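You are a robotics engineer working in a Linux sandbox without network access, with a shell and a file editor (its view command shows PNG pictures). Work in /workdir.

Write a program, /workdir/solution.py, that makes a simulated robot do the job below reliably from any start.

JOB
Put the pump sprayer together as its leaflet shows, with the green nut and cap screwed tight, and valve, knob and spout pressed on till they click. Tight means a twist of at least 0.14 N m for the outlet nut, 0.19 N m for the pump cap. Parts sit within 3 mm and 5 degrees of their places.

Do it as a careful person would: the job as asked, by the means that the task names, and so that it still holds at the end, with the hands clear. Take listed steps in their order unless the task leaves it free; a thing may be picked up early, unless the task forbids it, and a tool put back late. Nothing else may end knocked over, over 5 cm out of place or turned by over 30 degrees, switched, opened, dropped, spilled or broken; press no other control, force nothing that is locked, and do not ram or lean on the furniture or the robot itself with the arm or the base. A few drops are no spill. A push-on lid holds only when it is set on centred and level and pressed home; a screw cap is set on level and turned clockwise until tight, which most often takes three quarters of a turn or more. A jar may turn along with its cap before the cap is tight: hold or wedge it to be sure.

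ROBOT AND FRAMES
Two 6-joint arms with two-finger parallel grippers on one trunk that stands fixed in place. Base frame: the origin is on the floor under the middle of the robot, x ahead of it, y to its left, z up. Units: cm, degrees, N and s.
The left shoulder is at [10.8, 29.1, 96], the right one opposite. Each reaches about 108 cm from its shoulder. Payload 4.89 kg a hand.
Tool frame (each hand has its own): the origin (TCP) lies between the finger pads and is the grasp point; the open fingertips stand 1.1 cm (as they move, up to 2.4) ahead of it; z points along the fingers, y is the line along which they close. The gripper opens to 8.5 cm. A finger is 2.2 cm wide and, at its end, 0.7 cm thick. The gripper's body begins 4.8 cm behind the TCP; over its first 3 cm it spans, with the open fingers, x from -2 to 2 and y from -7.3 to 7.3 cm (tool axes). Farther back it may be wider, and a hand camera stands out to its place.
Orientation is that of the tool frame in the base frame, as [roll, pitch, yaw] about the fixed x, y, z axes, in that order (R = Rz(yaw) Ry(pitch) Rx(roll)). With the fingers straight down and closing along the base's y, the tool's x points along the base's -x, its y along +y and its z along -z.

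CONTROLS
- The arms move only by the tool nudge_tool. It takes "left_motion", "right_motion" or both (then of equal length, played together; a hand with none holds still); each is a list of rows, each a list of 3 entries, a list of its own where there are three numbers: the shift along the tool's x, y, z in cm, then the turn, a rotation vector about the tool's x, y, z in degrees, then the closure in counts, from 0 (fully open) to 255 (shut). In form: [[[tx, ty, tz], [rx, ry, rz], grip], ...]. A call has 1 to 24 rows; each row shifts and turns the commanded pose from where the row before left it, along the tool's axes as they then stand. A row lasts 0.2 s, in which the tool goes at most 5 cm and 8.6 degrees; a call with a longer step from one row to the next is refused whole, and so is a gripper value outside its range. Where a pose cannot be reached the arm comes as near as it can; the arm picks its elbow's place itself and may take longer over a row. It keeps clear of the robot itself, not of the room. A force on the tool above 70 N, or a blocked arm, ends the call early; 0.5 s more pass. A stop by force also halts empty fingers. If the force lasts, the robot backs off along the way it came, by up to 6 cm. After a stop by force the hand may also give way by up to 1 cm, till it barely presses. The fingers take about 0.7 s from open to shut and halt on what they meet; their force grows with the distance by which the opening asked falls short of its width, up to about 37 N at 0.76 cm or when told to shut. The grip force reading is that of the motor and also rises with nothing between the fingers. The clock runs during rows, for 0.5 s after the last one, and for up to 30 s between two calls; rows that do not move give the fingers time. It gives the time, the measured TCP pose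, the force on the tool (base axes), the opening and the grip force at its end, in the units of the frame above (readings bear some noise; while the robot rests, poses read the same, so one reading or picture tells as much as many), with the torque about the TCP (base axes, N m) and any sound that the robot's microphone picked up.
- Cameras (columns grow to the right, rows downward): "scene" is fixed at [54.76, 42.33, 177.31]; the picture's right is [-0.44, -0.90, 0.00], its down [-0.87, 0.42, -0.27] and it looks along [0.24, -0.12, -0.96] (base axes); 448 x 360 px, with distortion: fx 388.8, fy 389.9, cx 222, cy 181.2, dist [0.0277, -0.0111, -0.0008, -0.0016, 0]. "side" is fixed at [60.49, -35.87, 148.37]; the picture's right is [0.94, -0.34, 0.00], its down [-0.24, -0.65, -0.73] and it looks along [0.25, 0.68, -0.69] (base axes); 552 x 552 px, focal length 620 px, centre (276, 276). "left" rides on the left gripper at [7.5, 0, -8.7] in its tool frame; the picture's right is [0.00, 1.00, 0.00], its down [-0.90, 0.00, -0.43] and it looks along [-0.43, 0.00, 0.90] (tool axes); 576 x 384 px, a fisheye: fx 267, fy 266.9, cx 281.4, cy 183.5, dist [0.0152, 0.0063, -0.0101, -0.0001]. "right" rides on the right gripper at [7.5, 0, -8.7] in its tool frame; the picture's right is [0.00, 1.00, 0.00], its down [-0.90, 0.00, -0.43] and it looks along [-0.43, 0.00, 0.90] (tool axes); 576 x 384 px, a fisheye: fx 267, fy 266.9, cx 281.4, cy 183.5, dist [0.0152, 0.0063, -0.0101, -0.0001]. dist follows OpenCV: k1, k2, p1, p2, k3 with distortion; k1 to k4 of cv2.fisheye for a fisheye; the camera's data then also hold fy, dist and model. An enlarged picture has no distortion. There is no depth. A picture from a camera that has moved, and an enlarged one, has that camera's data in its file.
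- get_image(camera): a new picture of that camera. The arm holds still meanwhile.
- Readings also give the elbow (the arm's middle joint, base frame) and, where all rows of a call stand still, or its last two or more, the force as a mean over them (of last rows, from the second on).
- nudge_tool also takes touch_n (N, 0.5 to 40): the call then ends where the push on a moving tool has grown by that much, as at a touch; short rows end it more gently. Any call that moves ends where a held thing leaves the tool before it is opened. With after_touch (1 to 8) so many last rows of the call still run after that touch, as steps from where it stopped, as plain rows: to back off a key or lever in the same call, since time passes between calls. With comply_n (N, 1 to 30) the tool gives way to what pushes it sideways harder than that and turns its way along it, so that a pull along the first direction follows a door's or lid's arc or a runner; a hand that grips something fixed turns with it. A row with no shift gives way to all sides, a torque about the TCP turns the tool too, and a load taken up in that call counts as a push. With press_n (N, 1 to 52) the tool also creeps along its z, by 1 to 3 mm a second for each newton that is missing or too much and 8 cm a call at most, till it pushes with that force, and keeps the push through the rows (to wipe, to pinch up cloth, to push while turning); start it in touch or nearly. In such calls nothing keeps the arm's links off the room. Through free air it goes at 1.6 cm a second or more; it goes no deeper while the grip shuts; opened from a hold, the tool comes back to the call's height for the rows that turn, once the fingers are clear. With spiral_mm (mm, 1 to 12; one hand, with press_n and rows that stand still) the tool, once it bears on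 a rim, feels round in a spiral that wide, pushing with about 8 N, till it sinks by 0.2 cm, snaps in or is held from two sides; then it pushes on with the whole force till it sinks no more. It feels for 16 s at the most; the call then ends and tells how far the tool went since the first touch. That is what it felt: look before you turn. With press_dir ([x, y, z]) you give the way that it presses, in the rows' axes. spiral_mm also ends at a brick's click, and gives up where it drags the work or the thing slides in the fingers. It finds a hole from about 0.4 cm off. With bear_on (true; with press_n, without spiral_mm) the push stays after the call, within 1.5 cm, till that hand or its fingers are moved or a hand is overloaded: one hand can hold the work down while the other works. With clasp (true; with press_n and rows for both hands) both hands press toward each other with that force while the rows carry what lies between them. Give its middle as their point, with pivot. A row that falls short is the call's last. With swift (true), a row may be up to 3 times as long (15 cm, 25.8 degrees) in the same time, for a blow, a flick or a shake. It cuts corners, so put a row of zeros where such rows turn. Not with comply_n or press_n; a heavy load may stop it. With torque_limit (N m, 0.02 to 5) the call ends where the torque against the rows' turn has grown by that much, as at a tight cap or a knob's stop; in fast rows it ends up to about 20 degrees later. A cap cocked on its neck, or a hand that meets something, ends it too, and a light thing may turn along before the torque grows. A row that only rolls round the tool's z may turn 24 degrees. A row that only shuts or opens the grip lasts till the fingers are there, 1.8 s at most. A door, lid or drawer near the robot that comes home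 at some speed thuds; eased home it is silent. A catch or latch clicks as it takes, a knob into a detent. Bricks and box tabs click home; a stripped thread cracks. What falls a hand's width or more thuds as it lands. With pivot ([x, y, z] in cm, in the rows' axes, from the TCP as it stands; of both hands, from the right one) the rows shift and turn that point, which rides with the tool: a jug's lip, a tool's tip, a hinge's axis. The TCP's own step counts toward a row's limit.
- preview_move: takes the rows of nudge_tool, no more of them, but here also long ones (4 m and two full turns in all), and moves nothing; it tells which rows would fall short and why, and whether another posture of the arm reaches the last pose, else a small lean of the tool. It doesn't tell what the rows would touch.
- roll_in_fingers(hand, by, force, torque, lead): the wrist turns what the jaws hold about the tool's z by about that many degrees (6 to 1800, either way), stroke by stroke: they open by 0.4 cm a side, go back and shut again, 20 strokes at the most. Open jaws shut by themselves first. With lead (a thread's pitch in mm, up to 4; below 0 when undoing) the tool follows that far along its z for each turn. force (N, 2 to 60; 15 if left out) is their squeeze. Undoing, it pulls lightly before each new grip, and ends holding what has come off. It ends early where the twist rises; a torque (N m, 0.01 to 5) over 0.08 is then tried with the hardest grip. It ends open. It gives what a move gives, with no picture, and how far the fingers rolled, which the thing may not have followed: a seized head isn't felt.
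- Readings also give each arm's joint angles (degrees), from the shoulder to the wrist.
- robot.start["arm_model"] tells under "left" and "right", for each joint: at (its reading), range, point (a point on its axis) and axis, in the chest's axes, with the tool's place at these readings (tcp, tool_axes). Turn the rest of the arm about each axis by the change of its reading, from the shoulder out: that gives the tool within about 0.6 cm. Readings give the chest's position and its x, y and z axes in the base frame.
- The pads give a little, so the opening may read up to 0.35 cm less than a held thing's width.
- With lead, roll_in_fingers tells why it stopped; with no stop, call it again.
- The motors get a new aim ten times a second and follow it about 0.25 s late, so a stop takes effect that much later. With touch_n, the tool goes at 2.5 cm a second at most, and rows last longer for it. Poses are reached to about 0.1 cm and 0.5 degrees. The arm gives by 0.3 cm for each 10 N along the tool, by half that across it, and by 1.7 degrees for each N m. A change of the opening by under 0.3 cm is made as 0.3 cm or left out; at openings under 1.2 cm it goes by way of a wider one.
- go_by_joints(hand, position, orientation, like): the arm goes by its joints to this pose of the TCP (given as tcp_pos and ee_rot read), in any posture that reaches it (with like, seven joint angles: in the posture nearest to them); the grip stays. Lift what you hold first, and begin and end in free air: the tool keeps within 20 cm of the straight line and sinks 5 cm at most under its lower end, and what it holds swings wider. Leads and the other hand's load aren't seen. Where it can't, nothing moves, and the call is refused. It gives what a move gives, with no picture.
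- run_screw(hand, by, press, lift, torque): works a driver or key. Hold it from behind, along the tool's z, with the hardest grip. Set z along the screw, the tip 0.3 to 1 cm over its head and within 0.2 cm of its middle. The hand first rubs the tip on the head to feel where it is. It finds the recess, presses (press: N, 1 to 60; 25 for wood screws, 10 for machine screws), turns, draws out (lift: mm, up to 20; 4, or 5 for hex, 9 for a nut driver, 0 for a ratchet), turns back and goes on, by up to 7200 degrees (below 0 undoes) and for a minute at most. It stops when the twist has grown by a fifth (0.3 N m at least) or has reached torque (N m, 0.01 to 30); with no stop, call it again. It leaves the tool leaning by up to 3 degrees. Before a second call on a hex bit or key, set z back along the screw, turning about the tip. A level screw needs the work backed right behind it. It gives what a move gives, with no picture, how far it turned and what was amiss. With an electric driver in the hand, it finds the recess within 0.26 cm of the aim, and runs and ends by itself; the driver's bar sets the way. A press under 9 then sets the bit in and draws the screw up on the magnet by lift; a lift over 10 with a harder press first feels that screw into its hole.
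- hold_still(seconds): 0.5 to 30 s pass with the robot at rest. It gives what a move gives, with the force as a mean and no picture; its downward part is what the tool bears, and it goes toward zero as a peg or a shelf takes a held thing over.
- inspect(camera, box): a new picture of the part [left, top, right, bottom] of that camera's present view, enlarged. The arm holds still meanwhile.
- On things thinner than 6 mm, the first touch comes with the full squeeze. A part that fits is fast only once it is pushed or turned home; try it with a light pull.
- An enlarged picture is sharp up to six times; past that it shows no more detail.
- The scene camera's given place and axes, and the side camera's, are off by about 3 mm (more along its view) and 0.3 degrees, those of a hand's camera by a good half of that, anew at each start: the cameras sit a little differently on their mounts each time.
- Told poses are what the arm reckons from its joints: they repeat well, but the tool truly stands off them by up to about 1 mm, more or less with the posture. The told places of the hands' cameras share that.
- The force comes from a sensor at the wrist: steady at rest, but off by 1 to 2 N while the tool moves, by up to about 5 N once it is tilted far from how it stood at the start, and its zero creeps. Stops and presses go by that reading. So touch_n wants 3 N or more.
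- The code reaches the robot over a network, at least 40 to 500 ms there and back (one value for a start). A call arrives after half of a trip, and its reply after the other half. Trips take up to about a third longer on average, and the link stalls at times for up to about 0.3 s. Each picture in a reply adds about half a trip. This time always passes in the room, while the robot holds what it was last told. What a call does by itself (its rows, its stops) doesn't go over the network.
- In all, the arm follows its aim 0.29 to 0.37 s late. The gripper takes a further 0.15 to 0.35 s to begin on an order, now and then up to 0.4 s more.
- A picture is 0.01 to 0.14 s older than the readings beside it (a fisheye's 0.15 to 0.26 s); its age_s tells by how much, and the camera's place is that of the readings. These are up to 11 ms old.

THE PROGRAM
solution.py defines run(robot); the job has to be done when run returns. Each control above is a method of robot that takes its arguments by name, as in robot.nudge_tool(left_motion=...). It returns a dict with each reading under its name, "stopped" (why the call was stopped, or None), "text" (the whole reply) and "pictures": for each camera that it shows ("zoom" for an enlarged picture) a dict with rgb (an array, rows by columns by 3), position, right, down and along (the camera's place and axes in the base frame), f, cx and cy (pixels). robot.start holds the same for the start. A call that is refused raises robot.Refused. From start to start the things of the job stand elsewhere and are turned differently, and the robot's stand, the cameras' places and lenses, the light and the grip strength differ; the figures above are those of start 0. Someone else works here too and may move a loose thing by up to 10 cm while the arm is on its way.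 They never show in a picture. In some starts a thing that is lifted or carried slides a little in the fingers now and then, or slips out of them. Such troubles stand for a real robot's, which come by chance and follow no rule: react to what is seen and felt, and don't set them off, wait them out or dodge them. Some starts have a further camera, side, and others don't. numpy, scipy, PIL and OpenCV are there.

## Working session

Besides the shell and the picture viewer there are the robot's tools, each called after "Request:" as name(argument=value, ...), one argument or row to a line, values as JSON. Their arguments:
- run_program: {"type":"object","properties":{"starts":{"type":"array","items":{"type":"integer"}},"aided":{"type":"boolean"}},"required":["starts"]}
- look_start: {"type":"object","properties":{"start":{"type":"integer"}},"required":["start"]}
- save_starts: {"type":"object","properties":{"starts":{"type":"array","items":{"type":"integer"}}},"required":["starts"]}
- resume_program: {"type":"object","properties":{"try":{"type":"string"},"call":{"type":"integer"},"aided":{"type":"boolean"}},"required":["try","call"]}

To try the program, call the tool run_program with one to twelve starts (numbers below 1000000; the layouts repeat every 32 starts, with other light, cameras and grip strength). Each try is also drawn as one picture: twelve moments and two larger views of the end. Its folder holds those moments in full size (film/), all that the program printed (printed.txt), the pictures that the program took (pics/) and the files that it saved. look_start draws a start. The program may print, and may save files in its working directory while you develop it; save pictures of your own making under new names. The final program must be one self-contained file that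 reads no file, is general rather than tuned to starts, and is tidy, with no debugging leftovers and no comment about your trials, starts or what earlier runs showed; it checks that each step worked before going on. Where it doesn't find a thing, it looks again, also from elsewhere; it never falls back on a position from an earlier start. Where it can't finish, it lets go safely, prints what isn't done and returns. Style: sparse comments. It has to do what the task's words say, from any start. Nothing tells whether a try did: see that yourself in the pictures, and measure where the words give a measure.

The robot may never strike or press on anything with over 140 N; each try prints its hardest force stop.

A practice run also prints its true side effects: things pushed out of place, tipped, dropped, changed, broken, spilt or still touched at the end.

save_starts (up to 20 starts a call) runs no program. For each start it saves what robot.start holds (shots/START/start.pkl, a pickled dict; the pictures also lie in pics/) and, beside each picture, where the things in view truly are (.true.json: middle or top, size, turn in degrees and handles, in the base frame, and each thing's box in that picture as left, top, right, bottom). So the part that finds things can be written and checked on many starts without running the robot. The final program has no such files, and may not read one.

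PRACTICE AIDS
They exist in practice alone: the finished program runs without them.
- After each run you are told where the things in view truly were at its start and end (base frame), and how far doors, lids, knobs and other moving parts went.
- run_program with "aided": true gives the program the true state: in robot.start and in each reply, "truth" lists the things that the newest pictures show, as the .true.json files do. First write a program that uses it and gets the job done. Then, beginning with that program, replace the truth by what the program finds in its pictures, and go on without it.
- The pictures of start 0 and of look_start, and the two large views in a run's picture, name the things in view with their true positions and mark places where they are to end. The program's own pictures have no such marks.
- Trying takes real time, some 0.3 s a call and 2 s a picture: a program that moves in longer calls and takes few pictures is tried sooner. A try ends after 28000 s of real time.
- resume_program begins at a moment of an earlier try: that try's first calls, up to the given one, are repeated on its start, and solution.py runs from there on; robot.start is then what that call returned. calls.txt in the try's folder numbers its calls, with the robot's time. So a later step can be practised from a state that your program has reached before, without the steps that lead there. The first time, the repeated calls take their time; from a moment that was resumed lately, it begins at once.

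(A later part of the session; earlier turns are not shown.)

```bash
cd /workdir && cat src/07_hand.py
```

```text
# ---------------------------------------------------------------- handling

# The fingers aim at the point of the part's axis at that height and reach past it. The hand
# leans from the axis by one of the slants and is turned about it by one of the yaws. It may
# stand aside to pinch a wall, or be rolled to take the part by its ends.
AROUND = range(0, 360, 5)
Grip = namedtuple('Grip', 'width height reach slants yaws aside roll', defaults=[AROUND, 0, 0])
Plan = namedtuple('Plan', 'cost tool width')
NO_PLAN = Plan(np.inf, None, 0)
STAND_OFF, LEEWAY = 6.0, 1.0
# costs for a grip that turns the part as it may, and for a pose with hardly any room
CLUMSY, CRAMPED = 9.0, 20.0
FACES = {'tank': circle(6.3, 10.4), 'rest': circle(3.3, 0)}


@functools.lru_cache(None)
def spins(yaws):
    return np.array([turn(Z, yaw) for yaw in yaws])


def pinches(grip, slant, part):
    """The poses of the tool for a grip, as far as they point down and stay off the table."""
    tip = fingertip(grip.width)
    tools = (part @ spins(grip.yaws) @ shift(0, 0, grip.height) @ turn(Y, 180 + slant)
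             @ turn(Z, grip.roll) @ shift(0, grip.aside, grip.reach - tip))
    tools = tools[workable(tools)]
    ends = list(itertools.product((-1.1, 1.1), (-grip.width / 2 - 1.2, grip.width / 2 + 1.2), [tip]))
    too_low = np.maximum(TABLE_Z + 0.15 - apply_each(tools, np.array(ends))[..., 2].min(1), 0)
    tools[:, :3, 3] += tools[:, :3, 2] * (too_low / tools[:, 2, 2])[:, None]
    return tools[too_low < 1.2]


def workable(tools):
    return (tools[:, 2, 2] < -0.53) & (np.abs(tools[:, 2, 1]) < 0.3)


def awkward(tools):
    lean = angle(tools[:, :3, 2], -Z) / 45
    return (lean + lean ** 2) / 2 + 4 * np.abs(tools[:, 2, 1])


def end_on(slant):
    """A cost for a grip in which the hand's camera looks along the part's axis."""
    return ramp(abs((slant - 28 + 90) % 180 - 90), 30, 10)


class Hand:
    """The working arm with its camera: it plans its ways, looks, picks up and sets down."""

    def __init__(self, robot, arm, scene):
        self.arm, self.scene, self.camera = arm, scene, HandCamera(robot, arm)
        self.held, self.hold, self.width = None, HOME, 0.0
        self.misses = []

    @property
    def foot(self):
        return (self.arm.pose @ self.hold)[:3, 3]

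    def room(self, tools, gap, skip=()):
        """For each pose of the tool, the clearance of fingers, hand and arm beyond their margins."""
        fingers, palm = (apply_each(tools, points) for points in hand_points(round(gap, 1)))
        free = self.scene.clearance
        room = np.min([free(fingers, skip=(*skip, 'table')).min(1) - 0.1,
                       free(palm, skip=skip).min(1) - 0.5,
                       free(*self.arm.balls(tools), skip=skip).min(1) - 0.8], axis=0)
        return np.where(fingers[..., 2].min(1) > TABLE_Z + 0.06, room, -1.0)

    def cheapest(self, tools, gap, name, extra=0.0, rise=2.0, back=STAND_OFF, bound=np.inf):
        """The best of these poses to work at, coming along the fingers or from above, with its cost."""
        best = Plan(bound, None, gap)
        if not len(tools):
            return NO_PLAN
        stages = np.array([tools, tools @ shift(0, 0, -back), shift(0, 0, rise) @ tools])
        costs = self.arm.strain(stages).reshape(3, -1).mean(0) + self.effort(tools) + extra
        for batch in np.split(np.argsort(costs), range(12, len(tools), 40)):
            room = np.full(len(batch), 4.0)
            for stage in stages:
                able = (costs[batch] < best.cost) & (room > -0.3)
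                if able.any():
                    room[able] = np.minimum(room[able], self.room(stage[batch[able]], gap, (name,)))
            total = costs[batch] + 2 * ramp(room, 2, 0) ** 2 + CRAMPED * (room < 0) * (1 - room)
            total[room <= -0.3] = np.inf
            if total.min() < best.cost:
                best = Plan(total.min(), tools[batch[total.argmin()]], gap)
        return NO_PLAN if best.tool is None else best

    def effort(self, tools):
        """A small cost for being far from the present pose."""
        rolls = self.arm.posture(tools).roll - self.arm.posture(self.arm.aim).roll
        return (norm(tools[:, :3, 3] - self.arm.aim[:3, 3], axis=1) / 100 + np.abs(rolls) / 300
                + angle(tools[:, :3, 2], self.arm.aim[:3, 2]) / 200)

    def shortfall(self, path):
        """By how much a way lacks clearance; less is asked of it near its ends."""
        poses = np.array([self.arm.aim] + [pose for a, b in zip([self.arm.aim] + path, path)
                                           for pose in straight(a, b, 2.3)])
        if not np.isfinite(self.arm.strain(poses[1:])).all():
            return np.inf
        room = self.room(poses, self.arm.gap, (self.held,))
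        if self.held:
            load = apply_each(poses @ self.hold, SHAPES[self.held].skin(1.0))
            room = np.minimum(room, self.scene.clearance(load, skip=(self.held,)).min(1))
        tips = poses[:, :3, 3]
        asked = np.minimum(room[0] + 0.15 * norm(tips - tips[0], axis=1),
                           room[-1] + 0.15 * norm(tips - tips[-1], axis=1))
        return (np.minimum(asked - 0.05, 1.6) - room).max()

    def ways(self, goal):
        """Ways to a pose, best first: low with a part in the hand, else over all things on the table."""
        arm, start = self.arm, self.arm.aim
        if self.held or distance(start, goal) < 7:
            yield arm.glide(start, goal)
        ends = np.vstack([Z * fingertip(0), apply(self.hold, SHAPES[self.held].corners) if self.held else Z])
        below = max(-(ends @ pose[2, :3]).min() for pose in (start, goal))
        low = max(start[2, 3], goal[2, 3])
        safe = max(low, self.scene.highest(skip=(self.held,)) + below + 2)
        over = sorted(itertools.product(safe + np.array([0, 4, 9, 15]), (0, 7, 16, 28)), key=sum)
        under = list(itertools.product(np.arange(low, safe, 4), (0, 7)))
        for top, back in under + over if self.held else over + under[::-1]:
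            a, b = (shift((top - p[2, 3]) * Z + back * unit((arm.base - p[:3, 3]) * [1, 1, 0])) @ p
                    for p in (start, goal))
            yield straight(start, a) + arm.glide(a, b) + [b] + straight(b, goal)
        yield arm.glide(start, goal)

    def travel(self, goal):
        least, best = np.inf, None
        for path in self.ways(goal):
            lack = self.shortfall(path)
            if lack < least:
                least, best = lack, path
            if lack <= 0:
                break
        if least > 1.0:
            raise Trouble('there is no clear way')
        self.check(self.arm.follow(best))

    def check(self, stopped=None):
        if stopped:
            self.arm.settle()
        name = self.held
        if name and (self.arm.gap < 0.3 or 'left the tool' in str(stopped)):
            self.held = None
            self.scene.lose(name, self.arm.pose[:3, 3])
            raise Trouble(f'the {name} left the fingers')
        if name and abs(self.arm.gap - self.width) > 0.4:
            self.width = self.arm.gap
            raise Trouble(f'the {name} slid in the fingers')
        if stopped:
            raise Trouble(f'the arm was stopped: {stopped}')

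    def viewpoint(self, target, away, roll=None):
        """The best pose from which the camera sees a point that far ahead of the fingers."""
        leans = [turn(level(azimuth), lean) for lean in (0, 12, 25, 40, 55)
                 for azimuth in range(0, 360, 30 if lean else 360)]
        tools = [shift(target) @ lean @ turn(Y, 180) @ shift(0, 0, -away) for lean in leans]
        tools = np.array([self.arm.rolled(tool, r) for tool in tools
                          for r in (range(-120, 121, 40) if roll is None else [roll])])
        hidden = self.scene.shape(skip=('table', self.held)).crossed(target + 3 * Z, (tools @ CAMERA)[:, :3, 3])
        extra = angle(tools[:, :3, 2], -Z) / 25 + 2 * hidden
        best = self.cheapest(tools, self.arm.gap, self.held, extra, 0, 0)
        if best.cost > CRAMPED:
            raise Trouble('there is no place to look from')
        return best.tool

    def view_of(self, *names):
        points = np.vstack([apply(self.scene.poses[name], FACES.get(name, SHAPES[name].corners))
                            for name in names])
        return self.camera.view(np.vstack([points + side for side in (X, -X, Y, -Y)]))

    def calibrate(self):
        """Looks at the tank from several sides, to learn how the camera sits on the hand."""
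        scene, sightings = self.scene, []
        self.arm.set_gap(FULL_GAP)
        for roll, away in ((0, 16), (-95, 9), (0, 8), (95, 9)):
            self.travel(self.viewpoint(apply(scene.poses['tank'], (0, 0, 11)), away, roll))
            if not sightings:
                view = self.camera.view(scene.poses['tank'][:3, 3] + circle(30, 0))
                view.things = scene.shape(skip=('table',))
                self.camera.white = self.camera.white * scene.white(view)
            view = self.camera.view(apply(scene.poses['tank'], circle(7.3, 10.4)))
            view.things = scene.around('tank')
            guesses = [scene.poses['tank'] @ turn(Z, yaw) for yaw in (-6, -3, 0, 3, 6)]
            fit = locate(view, SHAPES['tank'], guesses, 2.0, (1, 1, 0.5, 0.6, 0.6, 5))
            if fit.score < 0.5:
                raise Trouble('the tank is not where it was')
            sightings.append((view, fit.pose))
        tank, miss = self.camera.calibrate(sightings, scene.poses['tank'])
        if miss > 2.5:
            raise Trouble('the views of the tank disagree')
        scene.correct('tank', tank)

    def best_put(self, name, goals, hold, width, rise=2.0, bound=np.inf):
        """The best pose of the tool that brings a part, so held, to one of the goals."""
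        if name != 'spout':
            goals = (goals[:, None] @ spins(AROUND[::1 + (len(goals) > 1)])).reshape(-1, 4, 4)
        tools = goals @ inv(hold)
        tools = tools[workable(tools)]
        return self.cheapest(tools, width + LEEWAY, name, awkward(tools), rise, bound=bound)

    def best_pick(self, name, part, grip, slant, rise=2.0, bound=np.inf):
        if name != 'spout' and angle(part[:3, 2], Z) % 170 > 20:
            part = frame(part[:3, 3], part[:3, 2], Z)
        tools = pinches(grip, slant, part)
        extra = awkward(tools) + end_on(slant) + self.shunned(tools)
        return self.cheapest(tools, grip.width + LEEWAY, name, extra, rise, bound=bound)

    def shunned(self, tools):
        """A cost for poses like those from which a part was missed before."""
        return sum(3 * (np.abs(tools - miss)[:, :3].max(1) < (0.35, 0.35, 0.35, 1.0)).all(1)
                   for miss in self.misses)

    def plan(self, name, grips, goals, rise=2.0):
        """The best way to take a part by one of the grips, so that it can go to one of the goals."""
        part, best = self.scene.poses[name], NO_PLAN
        for rank, grip in enumerate(grips if len(goals) else ()):
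            for slant in sorted({*grip.slants, *np.negative(grip.slants)}, key=abs):
                pick = self.best_pick(name, part, grip, slant, rise, best.cost - rank)
                if pick is not NO_PLAN:
                    cost = rank + pick.cost
                    cost += self.best_put(name, goals, inv(pick.tool) @ part, grip.width,
                                          bound=best.cost - cost).cost
                    if cost < best.cost:
                        best = Plan(cost, pick.tool, grip.width)
        return best

    def plan_clamp(self, name):
        """The best way to clamp a part across its middle, however it lies."""
        middle, best = self.scene.middle(name), NO_PLAN
        corners = apply(self.scene.poses[name], SHAPES[name].corners) - middle
        for yaw in range(0, 180, 10):
            across = level(yaw + 90)
            low, high = (corners @ across).min(), (corners @ across).max()
            if high - low + LEEWAY < FULL_GAP:
                grip = Grip(high - low, 0, 0.6, range(-55, 56, 5), (yaw, yaw + 180))
                centre = shift(middle + across * (low + high) / 2)
                tools = np.concatenate([pinches(grip, slant, centre) for slant in grip.slants])
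                extra = CLUMSY + awkward(tools) + self.shunned(tools) + grip.width / 4
                plan = self.cheapest(tools, grip.width + LEEWAY, name, extra, bound=best.cost)
                best = best if plan is NO_PLAN else plan._replace(width=grip.width)
        return best

    def take(self, name, plan, rise, is_exact):
        arm = self.arm
        self.misses.append(plan.tool)
        arm.set_gap(plan.width + LEEWAY)
        self.check(arm.slide(plan.tool @ shift(0, 0, -3.5)))
        if arm.slide(plan.tool, 0.5, touch_n=5):
            arm.settle()
            if distance(arm.pose, plan.tool) > (0.25 if is_exact else 0.9):
                raise Trouble(f'the fingers met something on their way to the {name}')
            arm.slide(arm.pose @ shift(0, 0, -0.1))
        arm.set_gap(0)
        if arm.gap < 0.35 or is_exact and abs(arm.gap - plan.width + 0.1) > 0.45:
            self.let_go(max(plan.width, arm.gap))
            raise Trouble(f'the {name} was missed')
        self.misses.pop()
        self.held, self.width = name, arm.gap
        self.scene.seats.pop(name, None)
        self.hold = inv(arm.pose) @ self.scene.poses[name]
        self.hold[1, 3] = (inv(plan.tool) @ self.scene.poses[name])[1, 3]
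        self.check(arm.lift(rise))

    def let_go(self, width=None, back=STAND_OFF):
        arm = self.arm
        if self.held:
            self.scene.put(self.held, arm.pose @ self.hold)
        self.held = None
        arm.set_gap((width or self.width) + LEEWAY)
        self.check(arm.slide(arm.aim @ shift(0, 0, -back), 2.0))

    def see_hold(self, view, yaws=(0,)):
        """Measures how the part sits in the fingers; small slips are the likelier ones."""
        self.check()
        tool, shape = self.arm.pose, SHAPES[self.held]
        view.things = Shape()
        pads, wobble = (0, 0, fingertip(self.width) - 0.7), 3 if self.held in ('ring', 'spout') else 0.7
        best = NO_FIT
        for slips, spread, doubt in (((0,), 0.25, 0), (range(-30, 31, 3), 1.8, 0.15)):
            guesses = [tool @ turn(Y, slip, pads) @ self.hold @ turn(Z, yaw) for slip in slips for yaw in yaws]
            fit = locate(view, shape, guesses, spread, (0.3, 0.1, 0.15, wobble, 8, wobble), tool[:3, :3], False)
            if fit.score - doubt > best.score:
                best = fit
            if best.score > 0.7:
                break
        if best.score < (0.45 if self.held == 'spout' else 0.35):
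            raise Trouble(f'the {self.held} cannot be made out in the fingers')
        self.hold = inv(tool) @ best.pose
        self.scene.put(self.held, best.pose)

    def centre_over(self, point):
        """Shifts the hand till the foot of the held part is at that point."""
        arm = self.arm
        for _ in range(3):
            miss = point - self.foot
            if norm(miss[:2]) < 0.07 and abs(miss[2]) < 0.2:
                break
            self.check(arm.slide(shift(miss) @ arm.aim, 1.5))
            arm.settle()

    def lower(self, depth):
        """Goes straight down by that much, or till it touches; gives the height of the part's foot."""
        self.arm.lift(-depth, 0.45, touch_n=4)
        self.check()
        return self.foot[2]
```

```bash
cd /workdir && cat src/08_job.py
```

```text
# ---------------------------------------------------------------- fetching

STEEP, SIDEWAYS, ANY = range(0, 51, 5), range(45, 136, 15), [*range(0, 60, 5), *range(60, 136, 15)]
MOUNTING_GRIPS = {
    'tube': [Grip(1.7, 11.3, 0.6, STEEP)],
    'nut': [Grip(2.46, 3.2, 0.7, (0,))],
    'valve': [Grip(2.5, 1.2, 0.7, (0,))],
    'ring': [Grip(0.9, 0.6, 0.27, (0,), aside=2.33)],
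    'barrel': [Grip(4.08, 9.5, 0.7, STEEP)],
    'plunger': [Grip(1.2, 12.3, 0.8, STEEP)],
    'cap': [Grip(5.18, 2.6, 0.6, (0,))],
    'knob': [Grip(4.18, 2.15, 0.9, (0,))],
    'spout': [Grip(2.08, 2.6, 0.9, (0,), (0, 180))],
}
TURNING_GRIPS = {
    'tube': [Grip(1.7, 11.3, 0.6, SIDEWAYS)],
    'nut': [Grip(2.9, 1.5, 1.0, ANY), Grip(3.96, 1.98, 0.9, (90,), roll=90)],
    'valve': [Grip(2.5, 1.2, 0.9, ANY), Grip(3.2, 1.6, 0.8, (90,), roll=90)],
    'ring': [Grip(0.9, 0.6, 0.4, (0, 10, 20), aside=2.33), Grip(0.8, 1.7, 1.1, (30, 45, 55), aside=2.4)],
    'barrel': [Grip(3.04, 6.0, 1.0, (55, *SIDEWAYS)), Grip(4.08, 9.5, 0.7, STEEP)],
    'plunger': [Grip(1.2, 7.0, 0.6, SIDEWAYS)],
    'cap': [Grip(5.18, 1.7, 0.9, ANY), Grip(3.1, 1.55, -0.5, (90,), roll=90)],
    'knob': [Grip(4.18, 2.15, 0.9, ANY), Grip(3.0, 1.5, 0.5, (90,), roll=90)],
    'spout': [Grip(2.08, 0.67, -0.54, (45,), (90, 270)), Grip(2.08, 1.05, 0.6, (75, 90), (90, 270))],
}
THINGS = ('tank', 'block', 'rest', 'cap', 'knob', 'ring', 'nut', 'valve', 'barrel', 'spout')
NOWHERE, ANYWHERE = np.zeros((0, 4, 4)), object()


class Bench:
    """Finds the things on the table, and fetches the parts."""

    def __init__(self, robot):
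        self.robot, self.scene = robot, Scene()
        self.arms = [Arm(robot, side) for side in ('left', 'right')]
        self.overhead = Overhead(robot, self.arms)
        self.hand = None

    def survey(self):
        scene = self.scene
        for swing in (0, 25, -15):
            for arm in self.arms:
                arm.follow(arm.glide(arm.aim, arm.tuck(swing)))
            picture = self.overhead.picture()
            if not scene.poses:
                if not scene.find_table(self.overhead.view(picture)):
                    continue
                self.overhead.white = scene.white(self.overhead.view(picture))
            view = self.overhead.view(picture)
            for name in THINGS:
                if name not in scene.poses:
                    fit = scene.search(view, name, any_way=name == 'spout' or swing != 0)
                    if fit.score > SURE:
                        scene.discover(name, fit.pose)
            if all(name in scene.poses for name in THINGS):
                break
        if 'tank' not in scene.poses:
            raise Trouble('the tank is not to be seen')
        arm = min(self.arms, key=lambda arm: norm(arm.base - scene.middle('tank')))
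        self.hand = Hand(self.robot, arm, scene)

    def prepare(self):
        self.survey()
        for attempt in range(4):
            try:
                self.hand.calibrate()
                break
            except Trouble:
                if attempt == 3:
                    raise
                self.find('tank')
        for name in THINGS:
            if name not in self.scene.poses:
                self.find(name)

    def look_around(self, last):
        """Views from here, from over a thing's last place, from above, and of each part of the table."""
        hand = self.hand
        spots = sorted(self.scene.table_points(19, 14), key=lambda spot: norm(spot - last))
        yield hand.camera.view(last + circle(14, 0))
        for spot in (last, None, *spots):
            try:
                if spot is None:
                    hand.travel(hand.arm.tuck())
                    yield self.overhead.view()
                else:
                    hand.travel(hand.viewpoint(spot, 20))
                    yield hand.camera.view(spot + circle(16, 0))
            except Trouble:
                continue

    def find(self, name):
        """Looks for a thing that isn't where it was, from one place after another."""
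        scene = self.scene
        last = scene.middle(name) if name in scene.poses else scene.last_seen.get(name, scene.middle('table'))
        base = scene.seats.get(name, [None])[0]
        if name in PARTS and not base:
            scene.lose(name, last)
        for view in self.look_around(last * [1, 1, 0] + TABLE_Z * Z):
            if base:
                fit = scene.search(view, base)
                if fit.score > SURE:
                    scene.put(base, fit.pose)
                    if self.sight(name, view):
                        return
            fit = scene.search(view, name, any_way=True)
            if fit.score > SURE:
                scene.discover(name, fit.pose)
                return
        raise Lost(f'the {name} is not to be found')

    def sight(self, name, view=None):
        """Measures a thing's pose from where the hand is; tells whether it was there."""
        scene = self.scene
        view = view or self.hand.view_of(name)
        is_seated = name in scene.seats and self.sight(scene.seats[name][0], view)
        view.things, pose, best = scene.around(name), scene.poses[name], NO_FIT
        stands, middle = abs(pose[2, 2]) > 0.99, scene.middle(name)
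        is_round = stands and name not in ('tank', 'block', 'spout')
        loose = (0.05, 0.5, 0.5) if name in PARTS else (0.01, 0.01, 0.01)
        for yaws, spread, doubt in (((0, -5, 5), 0.15 if is_seated else 1.2, 0), (AROUND, 3.5, 0.05)):
            guesses = [turn(Z, yaw, pose[:3, 3] if stands else middle) @ pose
                       for yaw in ((0,) if is_round else yaws)]
            fit = locate(view, scene.whole(name), guesses, spread,
                         (spread, spread, *loose, 0.01 if is_round else 7))
            if fit.score - doubt > best.score:
                best = fit
            if best.score > CLEAR and near(best.pose, pose, 1.0, 6):
                break
        if best.score < CLEAR and name in scene.loose():
            fit = locate_freely(view, SHAPES[name], [pose, *shift(middle) @ tumbles(name)], 2.5)
            if fit.score > best.score and scene.has_room(name, fit):
                keeps_spin = name != 'spout' and angle(fit.pose[:3, 2], pose[:3, 2]) < 45
                spin = (pose if keeps_spin else fit.pose)[:3, 0]
                best = Fit(frame(fit.pose[:3, 3], fit.pose[:3, 2], spin), fit.score)
        if best.score > SURE:
            scene.put(name, best.pose)
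        return best.score > SURE

    def study(self, name):
        """Takes a close look at a part and at the parts right beside it."""
        hand, scene = self.hand, self.scene
        group = [part for part in scene.loose() if norm(scene.middle(part) - scene.middle(name)) < 6]
        try:
            hand.travel(hand.viewpoint(scene.middle(name), 9))
        except Trouble:
            return
        seen = [part for part in sorted(group, key=lambda part: -scene.middle(part)[2]) if self.sight(part)]
        if name in group and name not in seen:
            self.find(name)

    def free_spots(self, name):
        scene = self.scene
        spots = scene.table_points(3, 9)
        free = scene.shape(skip=('table', name)).gap(spots + Z) - SHAPES[name].extent
        cost = (np.abs(norm((spots - self.hand.arm.base)[:, :2], axis=1) - 66) / 15
                + norm(spots - scene.middle(name), axis=1) / 40 + 4 * ramp(free, 9, 0) ** 2)
        chosen = []
        for i in np.argsort(cost):
            if free[i] > 2 and all(norm(spots[i] - spot) > 5 for spot in chosen):
                chosen.append(spots[i])
        return [spot * [1, 1, 0] + 0.3 * Z for spot in chosen[:6]]

    def places(self, name, lying):
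        """Places where a part can stand, or lie, so that it is easy to take from there."""
        if lying:
            poses = [resting(name, pose) for pose in on_side(name, [90], 30)]
            grip, slants = TURNING_GRIPS[name][0], (45, -45)
            if name in HOLES:
                grip = MOUNTING_GRIPS[name][0]
        elif name == 'spout':
            return self.scene.poses['rest'] @ shift(0, 0, 1.85) @ spins(AROUND[::2])
        else:
            poses, grip, slants = [resting(name, HOME)], MOUNTING_GRIPS[name][0], (0,)
        places = np.array([shift(spot) @ pose for spot in self.free_spots(name) for pose in poses])
        cost = np.array([min(self.hand.best_pick(name, place, grip, slant).cost for slant in slants)
                         for place in places])
        return places[cost < min(cost.min() + 0.6, CRAMPED)]

    def choose(self, name, goals):
        """A plan to take a part to its goals, or else a plan with places to set it down first."""
        hand, rise = self.hand, self.rise(name)
        if self.scene.is_covered(name):
            return NO_PLAN, None
        options = [(hand.plan(name, MOUNTING_GRIPS[name], goals, rise), None)]
        for lying in [False] * (name not in HOLES) + [True] * (name in LYING):
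            if options[-1][0].cost > CRAMPED:
                places = self.places(name, lying)
                options.append((hand.plan(name, TURNING_GRIPS[name], places, rise), places))
        if options[-1][0].cost > CRAMPED and name not in self.scene.seats:
            options.append((hand.plan_clamp(name), ANYWHERE))
        return min(options, key=lambda option: option[0].cost + 3 * (option[1] is not None))

    def blocker(self, name, goals, cost):
        """A loose part that had better be moved before another is taken at that cost."""
        scene, best = self.scene, None
        skin = apply(scene.poses[name], SHAPES[name].skin(1.0))
        gaps = {part: SHAPES[part].gap(apply(inv(scene.poses[part]), skin)).min()
                for part in scene.loose() if part != name}
        for part in sorted(gaps, key=gaps.get)[:3]:
            pose = scene.poses.pop(part)
            total = min(self.choose(name, goals)[0].cost, 5 * CRAMPED + gaps[part])
            scene.poses[part] = pose
            if total < cost and gaps[part] < 16:
                total += self.choose(part, NOWHERE)[0].cost
                if total < cost:
                    best, cost = part, total
        return best

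    def rise(self, name):
        """How far a part has to be lifted to come free."""
        stands = angle(self.scene.poses[name][:3, 2], Z) < 20
        return 7.5 if stands and name in HOLES else 2.5

    def pick_up(self, name, goals, may_clear=True):
        """Takes a part; gives the places where it has to be set down first, if any."""
        hand, scene, is_studied = self.hand, self.scene, False
        for _ in range(9):
            if name not in scene.poses:
                self.find(name)
            plan, places = self.choose(name, goals)
            if plan.cost > CLUMSY and not is_studied:
                self.study(name)
                is_studied = True
                continue
            other = may_clear and plan.cost > CLUMSY and self.blocker(name, goals, plan.cost)
            if other:
                self.set_down(self.pick_up(other, NOWHERE, False))
                continue
            if plan is NO_PLAN:
                raise Trouble(f'there is no room to take the {name}')
            hand.arm.set_gap(plan.width + LEEWAY)
            hand.travel(plan.tool @ shift(0, 0, -STAND_OFF))
            before = scene.poses[name]
            if not self.sight(name):
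                hand.misses.append(plan.tool)
                self.find(name)
                continue
            tool = scene.poses[name] @ inv(before) @ plan.tool
            cost = hand.cheapest(tool[None], plan.width + LEEWAY, name, rise=self.rise(name)).cost
            if near(tool, plan.tool, 1.5, 10) and cost < plan.cost + 3:
                hand.take(name, plan._replace(tool=tool), self.rise(name), places is not ANYWHERE)
                return places
        raise Trouble(f'the {name} cannot be made out')

    def hover(self, goals, height, base='table'):
        """Holds the part over the best of the goals, which are given in the frame of a thing."""
        hand, scene, name = self.hand, self.scene, self.hand.held
        for _ in range(5):
            tool = hand.best_put(name, scene.poses[base] @ goals, hand.hold, hand.width, height).tool
            if tool is None:
                raise Trouble(f'there is no room to put the {name} there')
            goal = inv(scene.poses[base]) @ tool @ hand.hold
            hand.travel(shift(0, 0, height) @ tool)
            scene.put(name, hand.arm.pose @ hand.hold)
            view = hand.view_of(name, base) if base in FACES else hand.view_of(name)
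            hand.see_hold(view)
            if base in FACES and not self.sight(base, view):
                self.find(base)
                continue
            goal = scene.poses[base] @ goal
            if near(goal @ inv(hand.hold), tool, 2.5, 5):
                hand.check(hand.arm.slide(shift(0, 0, height) @ goal @ inv(hand.hold)))
                return goal[:3, 3]
        raise Trouble(f'the {name} cannot be lined up')

    def insert(self, goals, mouth, base):
        """Lowers the held part past a mouth at that height over its goal, and tries around on a rim."""
        hand, scene = self.hand, self.scene
        top = scene.highest([base, *scene.riders(base)]) - apply(scene.poses[base], goals[0][:3, 3])[2]
        for attempt in range(8):
            goal = self.hover(goals, (mouth if attempt else top) + 1.5, base)
            aside = 0.17 * level(137 * attempt) * (attempt > 1)
            hand.centre_over(goal + aside + (mouth + 0.4) * Z)
            if hand.lower(mouth + 0.9) < goal[2] + min(0.6 * mouth, 0.4):
                return
            hand.check(hand.arm.lift(0.3))
            left = hand.foot[2] - goal[2]
            if left < mouth - 1:
                hand.centre_over(goal + left * Z)
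                if hand.lower(left + 0.5) < goal[2] + 0.4:
                    return
            hand.check(hand.arm.lift(goal[2] + mouth + 1.5 - hand.foot[2]))
        raise Trouble(f'the {hand.held} does not go in')

    def set_down(self, places):
        hand, scene, name = self.hand, self.scene, self.hand.held
        if places is ANYWHERE:
            self.lay_aside()
        elif name == 'spout' and places[0][2, 2] > 0.9:
            self.insert(inv(scene.poses['rest']) @ places, 0.55, 'rest')
            hand.let_go()
            yaw = heading((inv(scene.poses['rest']) @ scene.poses[name])[:3, 0])
            scene.seat(name, 'rest', standing(0, 0, yaw, 1.0))
        else:
            self.hover(inv(scene.poses['table']) @ shift(0, 0, 0.6) @ places, 1.4)
            hand.lower(2.8)
            hand.let_go()

    def fetch(self, name, goals):
        for _ in range(7):
            places = self.pick_up(name, goals)
            if places is None:
                return
            self.set_down(places)
        raise Trouble(f'the {name} cannot be taken the right way')

    def free_hand(self):
        """Sets down whatever is held, as well as that can be done, and lifts the hand."""
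        hand, arm, name = self.hand, self.hand.arm, self.hand.held
        for lying in (False, True, None) if name else ():
            try:
                self.scene.put(name, arm.pose @ hand.hold)
                if lying is None:
                    self.lay_aside()
                elif name in LYING if lying else name not in HOLES:
                    self.set_down(self.places(name, lying))
            except Trouble:
                pass
            if not hand.held:
                return
        arm.ease()
        arm.set_gap(max(arm.gap, hand.width) + LEEWAY)
        hand.held = None
        arm.slide(arm.aim @ shift(0, 0, -STAND_OFF), 2.0)

    def lay_aside(self):
        """Lowers the held part, however it is held, till it meets a free spot of the table."""
        hand, name = self.hand, self.hand.held
        size = 2 * SHAPES[name].extent
        tools = np.array([pose_of(spot + (TABLE_Z + size + 2) * Z, hand.arm.aim[:3, :3])
                          for spot in self.free_spots(name)])
        opening = min(size, FULL_GAP - LEEWAY)
        tool = hand.cheapest(shift(0, 0, -size / 2) @ tools, opening + LEEWAY, name).tool
        hand.travel(tools[0] if tool is None else shift(0, 0, size / 2) @ tool)
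        hand.lower(size + 2)
        hand.let_go(opening)
        self.scene.lose(name, hand.arm.pose[:3, 3])
```

```bash
cd /workdir && cat src/09_steps.py dev/hooks.py dev/e0.py dev/lib.py dev/seg.py dev/state.py
```

```text
# ---------------------------------------------------------------- the steps

# Heights over the tank's foot of a part's foot: where it meets what takes it, where the
# hand lets it go, and where it ends.
Place = namedtuple('Place', 'axis mouth loose home')
PLACES = {
    'tube': Place(OUTLET, 12.0, 1.9, 1.2),
    'nut': Place(OUTLET, 13.0, 11.35, 10.72),
    'valve': Place(VALVE_BOSS, 12.0, 10.95, 10.8),
    'ring': Place(HOME, 13.0, 12.85, 10.4),
    'barrel': Place(HOME, 13.0, 4.8, 3.95),
    'plunger': Place(HOME, 13.9, 5.2, 4.8),
    'cap': Place(HOME, 18.5, 12.05, 11.25),
    'knob': Place(HOME, 18.5, 17.2, 17.1),
    'spout': Place(OUTLET @ turn(Z, 180), 14.7, 13.5, 13.4),
}
# The twists at which a part is snug and tight. To run it down, and to tighten it: the height
# of the fingertips on it, and the push that keeps the tank from turning along.
Thread = namedtuple('Thread', 'pitch snug tight grasps pushes')
THREADS = {'nut': Thread(0.32, 0.11, 0.14, (2.5, 2.5), (22, 28)),
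           'cap': Thread(0.35, 0.125, 0.19, (2.5, 1.75), (12, 16))}
# the opening of the fingertips that press on a part's top; they spare the spout's button
PRESS_GAPS = {'valve': 0.0, 'knob': 0.0, 'spout': 1.3}


def on_tank(name, height):
    return PLACES[name].axis @ shift(0, 0, height)


class Job(Bench):
    """Mounts one part after another."""

    def mount(self, name):
        scene, arm, place = self.scene, self.hand.arm, PLACES[name]
        arm.clicked = False
        for attempt in range(9):
            try:
                if name not in scene.riders('tank') and not self.fell_in(name):
                    self.bring(name)
                if name in THREADS:
                    self.screw(name)
                elif name in PRESS_GAPS and not arm.clicked:
                    self.push_home(name)
                return self.verify(name, place.home, is_fast=name in THREADS or arm.clicked)
            except Trouble as trouble:
                if attempt == 8:
                    raise
                print(f'{name}: {trouble}; trying again')
                self.free_hand()

    def fell_in(self, name):
        """Whether a part that was lost over the tank has come down in its place."""
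        scene, place = self.scene, PLACES[name]
        if name in scene.poses or norm((scene.last_seen[name] - scene.poses['tank'][:3, 3])[:2]) > 9:
            return False
        try:
            self.verify(name, place.loose if name in THREADS else place.home)
        except Trouble:
            return False
        return True

    def bring(self, name):
        """Sets a part in its place, and presses it on if it is one that clicks."""
        hand, arm, place = self.hand, self.hand.arm, PLACES[name]
        goals = on_tank(name, place.loose)[None]
        self.fetch(name, self.scene.poses['tank'] @ goals)
        arm.clicked = False
        self.insert(goals, place.mouth - place.loose, 'tank')
        if name == 'spout':
            self.aim_nozzle()
        for force in (14, 21, 27):
            if name in PRESS_GAPS and not arm.clicked:
                arm.press(force)
        arm.ease()
        hand.let_go()
        self.scene.seat(name, 'tank', on_tank(name, place.loose if name in THREADS else place.home))

    def aim_nozzle(self):
        hand, scene = self.hand, self.scene
        for _ in range(3):
            scene.put('spout', hand.arm.pose @ hand.hold)
            view = hand.view_of('spout', 'tank')
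            hand.see_hold(view, (0, -5, 5, -10, 10, -16, 16))
            if not self.sight('tank', view):
                return
            error = rotation_between(scene.poses['spout'], scene.poses['tank'] @ PLACES['spout'].axis)[2]
            if abs(error) < 1.2:
                return
            hand.check(hand.arm.slide(turn(Z, error, hand.foot) @ hand.arm.aim))

    def stroke(self, name, tips, gap, opening):
        """The start and length of the longest free turn about a part, fingertips at that height."""
        hand = self.hand
        point = (self.scene.poses['tank'] @ on_tank(name, tips + fingertip(gap)))[:3, 3]
        tools = np.array([hand.arm.rolled(frame(point, -Z, X), roll) for roll in range(-150, 151, 5)])
        shut, opened = (hand.room(tools, width, (name,)) > 0 for width in (gap, opening))
        effort = hand.effort(tools)
        strokes = [(j - i - effort[i], i, j) for i, j in itertools.combinations(np.flatnonzero(opened), 2)
                   if shut[i:j].all()]
        if not strokes:
            raise Trouble(f'there is no room for the fingers at the {name}')
        _, i, j = max(strokes)
        return tools[i], 5 * (j - i)

    def come_over(self, name, tips, gap, opening):
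        """Brings the hand 2 cm over the start of a stroke; gives that start and the length."""
        hand, scene = self.hand, self.scene
        hand.arm.set_gap(opening)
        for _ in range(5):
            tank = scene.poses['tank']
            tool, span = self.stroke(name, tips, gap, opening)
            hand.travel(shift(0, 0, 2) @ tool)
            if not self.sight('tank'):
                self.find('tank')
            elif near(scene.poses['tank'], tank, 0.8, 8):
                tool = scene.poses['tank'] @ inv(tank) @ tool
                hand.check(hand.arm.slide(shift(0, 0, 2) @ tool))
                return tool, span
        raise Trouble('the tank cannot be made out')

    def screw(self, name):
        """Runs a part down its thread stroke by stroke, and tightens it."""
        hand, arm, thread = self.hand, self.hand.arm, THREADS[name]
        width, is_snug, more = MOUNTING_GRIPS[name][0].width, False, 0
        for _ in range(20):
            foot = self.scene.seats[name][1][2, 3]
            tool, span = self.come_over(name, foot + thread.grasps[is_snug], width, width + 0.7)
            hand.check(arm.slide(tool, 0.45, touch_n=5))
            zero = arm.read('torque')[2]
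            arm.set_gap(0)
            if abs(arm.gap - width + 0.1) > 0.5:
                hand.let_go(width)
                self.verify(name, foot)
                continue
            height = arm.pose[2, 3]
            if is_snug:
                went, torque = self.tighten(thread, min(span, 40), zero, thread.pushes[1] + more)
            else:
                went, torque = self.run_down(thread, span, zero)
            has_slid = arm.pose[2, 3] < height - 0.3
            arm.ease()
            arm.set_gap(width + 0.7)
            hand.check(arm.lift(2))
            foot = max(PLACES[name].home, foot - thread.pitch * went / 360)
            self.scene.seat(name, 'tank', on_tank(name, foot))
            if torque > (1.15 if more else 1.35) * thread.tight:
                return
            if is_snug and torque > thread.snug:
                more = np.clip(more + (-2.5 if has_slid else 4), -4, 16)
            is_snug = int(torque >= thread.snug)
        raise Trouble(f'the {name} does not get tight')

    def run_down(self, thread, span, zero):
        arm, went = self.hand.arm, 0
        arm.press(thread.pushes[0])
        while went < span - 4:
            limit = max(0.03, thread.snug - arm.read('torque')[2] + zero)
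            step, stopped = arm.wind(min(33, span - went), thread.pushes[0], torque_limit=limit)
            went += step
            if stopped or arm.read('torque')[2] - zero > thread.snug - 0.02:
                return went, thread.snug
        return went, 0.0

    def tighten(self, thread, span, zero, push):
        """Turns by small steps till the twist is ample or rises no more; gives turn and twist."""
        arm, torques = self.hand.arm, [0.0, 0.0]
        arm.press(push)
        while 5 * (len(torques) - 1) <= span and torques[-1] < thread.tight + 0.1:
            arm.wind(5, push)
            torques.append(arm.read('torque')[2] - zero)
            if 1.35 * thread.tight < max(torques) < max(torques[:-2]) + 0.015:
                break
        return 5 * (len(torques) - 2), max(torques)

    def push_home(self, name):
        """Presses on a part's top with the fingertips till it clicks."""
        arm, gap = self.hand.arm, PRESS_GAPS[name]
        top = PLACES[name].loose + SHAPES[name].corners[:, 2].max()
        self.come_over(name, top + 0.3, gap, gap)
        arm.lift(-3.2, 0.45, touch_n=4)
        for force in (25, 35, 45):
            if not arm.clicked:
                arm.press(force)
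        arm.ease()
        self.hand.check(arm.lift(STAND_OFF))
        if not arm.clicked:
            self.verify(name, PLACES[name].loose)
            raise Trouble(f'the {name} does not click')

    def verify(self, name, height, is_fast=False):
        """Makes sure that a part is seen in its place; one that isn't, and isn't fast, counts as lost."""
        hand, scene = self.hand, self.scene
        scene.seat(name, 'tank', on_tank(name, height))
        play = 0.2 if name == 'ring' else 0.04
        for roll in (None, 0, -100, 100):
            if roll is not None:
                hand.travel(hand.viewpoint(scene.middle(name) * [1, 1, 0] + (TABLE_Z + 15) * Z, 11, roll))
            view = hand.view_of('tank', name)
            if not self.sight('tank', view):
                self.find('tank')
                continue
            view.things, seat = scene.around(name), scene.poses[name]
            fit = best_of(refine([view], SHAPES[name], seat @ turn(Z, yaw), (play, play, 0.2, 1, 1, 5), reach=0.2 + play)
                          for yaw in ((0, -6, 6) if name == 'spout' else (0,)))
            if fit.score > 0.3 and near(fit.pose, seat, 0.26 + play, 5):
                return
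        if not is_fast:
            scene.lose(name, scene.middle(name))
        raise Trouble(f'the {name} is not seen in its place')

    def stand_clear(self):
        if self.hand:
            self.free_hand()
            self.hand.travel(self.hand.arm.tuck())


def run(robot):
    job, left = Job(robot), list(PARTS)
    try:
        job.prepare()
        while left:
            job.mount(left[0])
            print(f'The {left.pop(0)} is in place.')
    except (Trouble, Lost, robot.Refused) as trouble:
        print(f'Not mounted: {", ".join(left)}. The reason: {trouble}.')
    try:
        job.stand_clear()
    except (Trouble, Lost, robot.Refused) as trouble:
        print(f'The hand may not be clear: {trouble}.')

# ======== dev hooks
import pickle, base64, os, traceback
np.set_printoptions(precision=2,suppress=True,linewidth=170)
_print=print
LOGF=[None]; SAID=[]
def wr(*a):
    if LOGF[0] is None: LOGF[0]=open('log.txt','w')
    _print(*a,file=LOGF[0],flush=True)
def log(*a): wr('#%d t%.0f'%(PX.n,PX.t),*a)
def print(*a,**k):
    log('PRINT',*a)
    if 'is in place' not in str(a[0]) and (len(SAID)<10 or 'Not mounted' in str(a[0])): SAID.append(1); _print('#%d'%PX.n,*a,**k)
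class Proxy:
    def __init__(s,rb,n=0): s.rb=rb; s.n=n; s.start=rb.start; s.Refused=rb.Refused; s.truth={}; s.t=0; s.note(rb.start)
    def note(s,r):
        for t in r.get('truth',[]) or []:
            k=t['name'].split()[-1]; o=s.truth.get(k)
            s.truth[k]=dict(t,n=s.n)
    def __getattr__(s,k):
        f=getattr(s.rb,k)
        def g(**kw):
            r=f(**kw); s.n+=1; s.t=r.get('t',s.t); s.note(r)
            extra=[l for l in r.get('text','').split('\n') if l.split(':')[0] not in r and not l.startswith(('left_','right_','chest'))] if k not in('inspect','get_image') else []
            if r.get('stopped') or extra or r.get('heard'): wr('   #%d t%.0f %s: %s %s %s'%(s.n,s.t,k,(r.get('stopped') or '').split('; the commanded')[0].replace('the force on the tool changed by as much as was asked','touch').replace('stopped in ',''),r.get('heard') or '',' '.join(extra)[:260]))
            return r
        return g
PX=None; SHOT=[0]; JOB=[None]
def tr(name):
    t=PX.truth.get(name)
    return '' if not t else 'truth@%d %s tilt %s yaw %s'%(t['n'],t['centre'],t.get('tilt'),t.get('yaw'))
def draw(view, items, scale=1):
    im=np.clip(view.rgb[...,::-1],0,255).astype(np.uint8).copy()
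    for shape,pose in items:
        if pose is None: continue
        for p in outline(view,shape,pose,160).pixels:
            cv2.circle(im,(int(p[0]*16),int(p[1]*16)),9,(255,0,255),-1,cv2.LINE_AA,4)
    return im
def flat(s): return dict(s.__dict__,members=[(flat(m),a) for m,a in s.members])
def shape_name(shape): return next((k for k,v in SHAPES.items() if v is shape or shape.members and v is shape.members[0][0]),'work')
def dump(view,shape,f,g,args,kind='fit',axes=np.eye(3)):
    name=shape_name(shape)
    SHOT[0]+=1; tag='v%04d_%02d_%s'%(PX.n,SHOT[0]%100,name)
    cv2.imwrite(tag+'.jpg',draw(view,[(shape,f.pose)]),[cv2.IMWRITE_JPEG_QUALITY,80])
    pickle.dump((dict(view.__dict__,cache={},rgb=cv2.imencode('.jpg',np.clip(view.rgb,0,255).astype(np.uint8),[cv2.IMWRITE_JPEG_QUALITY,97])[1],robot=flat(view.robot),things=flat(view.things)),name,flat(shape),*args,f.pose),open(tag+'.pkl','wb'))
    if f.pose is not None: log('  '+kind,tag,'%.2f'%f.score,'d',(apply(f.pose,shape.middle)-apply(g,shape.middle))@axes,'r',(g[:3,:3]@rotation_between(g,f.pose)@axes).round(1))
    else: log('  '+kind,tag,'none')
_locate,_refine=locate,refine
QUIET=[0]; DEPTH=[0]
def locate(view,shape,guesses,spread,slack,axes=np.eye(3),keep_height=True):
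    DEPTH[0]+=1
    try: f=_locate(view,shape,guesses,spread,slack,axes,keep_height)
    finally: DEPTH[0]-=1
    if view.size[0]<700 and not QUIET[0]:
        dump(view,shape,f,guesses[len(guesses)//2] if len(guesses)>10 else guesses[0],(guesses,spread,slack,axes,keep_height),'fit',axes)
    return f
_free=locate_freely
def locate_freely(view,shape,guesses,spread):
    QUIET[0]+=1; DEPTH[0]+=1; t=time.process_time()
    try: f=_free(view,shape,guesses,spread)
    finally: QUIET[0]-=1; DEPTH[0]-=1
    if not QUIET[0]: dump(view,shape,f,guesses[0],(guesses[:1],spread,0,0,0),'FREE %.0fs'%(time.process_time()-t))
    return f
def refine(views,shape,guess,slack,*a,**k):
    f=_refine(views,shape,guess,slack,*a,**k)
    if not DEPTH[0]: dump(views[0],shape,f,guess,([guess],0,slack,np.eye(3),True),'VERIFY')
    return f
def save_state(tag,job):
    h=job.hand
    st=dict(n=PX.n,scene=dict(job.scene.__dict__),white=job.overhead.white,side=h.arm.side,cam=(h.camera.white,h.camera.mount),tag=tag,
            held=(h.held,h.hold,h.width),arms=[(a.aim,a.closure,a.first_heading,a.clicked) for a in job.arms],
            start={k:v for k,v in PX.start.items() if k in('arm_model','chest position')},
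            lens={k:(p['f'],p['cx'],p['cy'],p['rgb'].shape) for k,p in PX.start['pictures'].items()})
    pickle.dump(st,open('state_%s.pkl'%tag,'wb')); log('saved',tag)
def load_state(robot,blob,cls):
    global PX
    st=pickle.loads(base64.b64decode(blob))
    PX=Proxy(robot,st['n']); s=dict(robot.start); s.update(st['start'])
    if 'left_tcp_pos' not in s: s.update(robot.hold_still(seconds=0.5)); PX.n+=1
    s['pictures']={k:dict(f=f,cx=cx,cy=cy,rgb=np.zeros(sh,np.uint8)) for k,(f,cx,cy,sh) in st['lens'].items()}
    PX.start=s; job=cls(PX)
    for a,v in zip(job.arms,st['arms']): a.aim,a.closure,a.first_heading,a.clicked=v
    job.scene.__dict__.update(st['scene'])
    job.overhead.white=st['white']
    job.hand=h=Hand(PX,job.arms[st['side']=='right'],job.scene); h.camera.white,h.camera.mount=st['cam']; h.held,h.hold,h.width=st['held']
    job.tag=st['tag']
    return job

def wrapm(cls,name,after=None,before=None):
    f=getattr(cls,name)
    def g(s,*a,**k):
        if before: before(s,*a,**k)
        t=time.process_time(); r=f(s,*a,**k)
        if after: after(s,r,time.process_time()-t,*a,**k)
        return r
    setattr(cls,name,g)
def in_tank(sc,p): return apply(inv(sc.poses['tank']),p)
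wrapm(Bench,'choose',lambda s,r,t,name,goals: log('plan',name,round(r[0].cost,2),*(() if r[0] is NO_PLAN else ('mount' if r[1] is None else 'clamp' if r[1] is ANYWHERE else 'up' if r[1][0][2,2]>.9 else 'lie','tilt',round(angle(r[0].tool[:3,2],-Z)),'roll',round(s.hand.arm.posture(r[0].tool).roll[0]))),'cpu %.1f'%t))
wrapm(Hand,'take',lambda s,r,t,name,plan,*a: log('took',name,s.arm.gap,plan.width,s.arm.read('grip_force'),s.arm.read('force')),lambda s,name,*a: log('take',name,s.scene.middle(name),'tilt %.0f'%angle(s.scene.poses[name][:3,2],Z),tr(name)))
wrapm(Bench,'find',lambda s,r,t,name: log('found',s.scene.middle(name),s.scene.poses[name][:3,2],tr(name),'cpu %.1f'%t),lambda s,name: print('FIND',name))
wrapm(Bench,'blocker',lambda s,r,t,name,*a: print('MAKE ROOM',name,r,'cpu %.0f'%t))
wrapm(Bench,'study',None,lambda s,name: print('STUDY',name))
wrapm(Hand,'lower',lambda s,r,t,d: log('lowered to',in_tank(s.scene,s.foot),s.arm.read('force')),lambda s,d: log('lower from',in_tank(s.scene,s.foot),tr(s.held)))
wrapm(Arm,'press',lambda s,r,t,f: log('press',f,s.read('force'),'tips %.2f'%(s.pose[2,3]-72-fingertip(s.gap))))
wrapm(Arm,'wind',lambda s,r,t,d,f,**k: log('wind %.0f'%r[0],'F',s.read('force').round(),'T %.2f'%s.read('torque')[2],'tips %.2f'%(s.pose[2,3]-72-fingertip(s.gap)),'gap',s.gap))
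wrapm(Job,'tighten',lambda s,r,t,*a: print('tighten',a[1],a[3],'%.2f'%a[2],'-> %d %.2f'%r))
wrapm(Job,'mount',lambda s,r,t,name: (log('done',name,'cpu %.0f'%t,tr(name),tr('tank')),save_state(name,s)))
wrapm(Bench,'survey',lambda s,r,t: log('survey cpu %.0f'%t,{k:(s.scene.middle(k)[:2]-PX.truth[k]['centre'][:2]).round(1).tolist() if k in s.scene.poses and k in PX.truth else k in s.scene.poses for k in THINGS}))
wrapm(Bench,'prepare',lambda s,r,t: (log('mount',s.hand.camera.mount),save_state('cal',s)))
wrapm(Bench,'free_hand',None,lambda s: log('free_hand',s.hand.held))
_search=Scene.search
def search(s,view,name,*a,**k):
    QUIET[0]+=1; t=time.process_time()
    try: f=_search(s,view,name,*a,**k)
    finally: QUIET[0]-=1
    if JOB[0] and JOB[0].hand: dump(view,s.whole(name),f,f.pose if f.pose is not None else HOME,(dict(s.__dict__),0,0,0,0),'SEARCH %.1fs'%(time.process_time()-t))
    return f
Scene.search=search
_T=Trouble.__init__
NT=[0]
def _init(s,*a):
    _T(s,*a); NT[0]+=1
    if NT[0]>14 or PX.t>1700: print('Not mounted: DEV LIMIT'); raise SystemExit
    log('TROUBLE',*a,'<',' '.join(f.name for f in traceback.extract_stack()[-9:-1] if f.name!='g'))
Trouble.__init__=_init
_run=run; _Job=Job
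def begin(robot):
    global PX
    if 'BLOB' in globals(): j=load_state(robot,BLOB,_Job)
    else: PX=Proxy(robot); j=_Job(PX); j.tag=None
    JOB[0]=j
    return j
def run(robot):
    global Job
    j=begin(robot)
    if j.tag:
        j.prepare=lambda: None
        done=PARTS[:PARTS.index(j.tag)+1] if j.tag in PARTS else ()
        m=j.mount; j.mount=lambda name: None if name in done else m(name)
    Job=lambda robot: j
    try: _run(PX)
    except SystemExit: pass
    _print('real cpu %.0f'%time.process_time())
def photo(j,tag):
    h,sc=j.hand,j.scene
    v=h.camera.view(apply(sc.poses['tank'],np.vstack([circle(6.5,10),circle(3,19)])))
    cv2.imwrite('p_%s.jpg'%tag,draw(v,[])); return v
import glob,sys,pickle,json,os
sys.path[:0]=['/workdir','/workdir/dev']
for f in sorted(glob.glob('/workdir/src/*.py'))+['/workdir/dev/dbg.py']: exec(compile(open(f).read(),f,'exec'))
from mont import mont
from util import load
np.set_printoptions(precision=2,suppress=True,linewidth=160)
def offline(path):
    st=pickle.load(open(path,'rb'))
    class RB: pass
    rb=RB(); rb.start=dict(st['start'],pictures={k:dict(f=f,cx=cx,cy=cy,rgb=np.zeros(sh,np.uint8)) for k,(f,cx,cy,sh) in st['lens'].items()})
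    for s,(aim,c,*_) in zip(('left','right'),st['arms']):
        rb.start.update({s+'_tcp_pos':aim[:3,3],s+'_ee_rot':Rotation.from_matrix(aim[:3,:3]).as_euler('xyz',degrees=True),s+'_finger_gap':8.5*(1-c/255)})
    j=Job(rb); j.scene.__dict__.update(st['scene'])
    for a,v in zip(j.arms,st['arms']): a.first_heading=v[2]
    j.hand=h=Hand(rb,j.arms[st['side']=='right'],j.scene); h.held,h.hold,h.width=st['held']
    return j,h,j.scene
def unflat(d):
    s=Shape(); s.__dict__.update(d); s.members=[(unflat(m),a) for m,a in d['members']]; return s
def shot(path):
    d,name,shape,*args,pose=pickle.load(open(path,'rb'))
    v=View.__new__(View); v.__dict__.update(d); v.rgb=cv2.imdecode(d['rgb'],1).astype(np.float32); v.robot,v.things=unflat(d['robot']),unflat(d['things'])
    return v,name,unflat(shape),args,pose
def draw(view, items):
    im=np.clip(view.rgb[...,::-1],0,255).astype(np.uint8).copy()
    for shape,pose in items:
        if pose is None: continue
        for p in outline(view,shape,pose,160).pixels:
            cv2.circle(im,(int(p[0]*16),int(p[1]*16)),9,(255,0,255),-1,cv2.LINE_AA,4)
    return im
# usage: seg.py rundir from to
import sys,re
a,b=int(sys.argv[2]),int(sys.argv[3]); w=int(sys.argv[4]) if len(sys.argv)>4 else 150
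for l in open('/workdir/runs/%s/log.txt'%sys.argv[1]):
    m=re.match(r'\s*#(\d+)',l)
    if m and a<=int(m.group(1))<=b and 'trying again' not in l and 'saved' not in l: print(re.sub(r'\s+',' ',l)[:w])
# usage: state.py runs/xxx tag  -> tmp/state.py with the blob
import sys,base64,pickle
b=open(f'{sys.argv[1]}/state_{sys.argv[2]}.pkl','rb').read()
open('/workdir/tmp/state.py','w').write('\nBLOB=%r\n'%base64.b64encode(b)); print('resume at call',pickle.loads(b)['n'])
```

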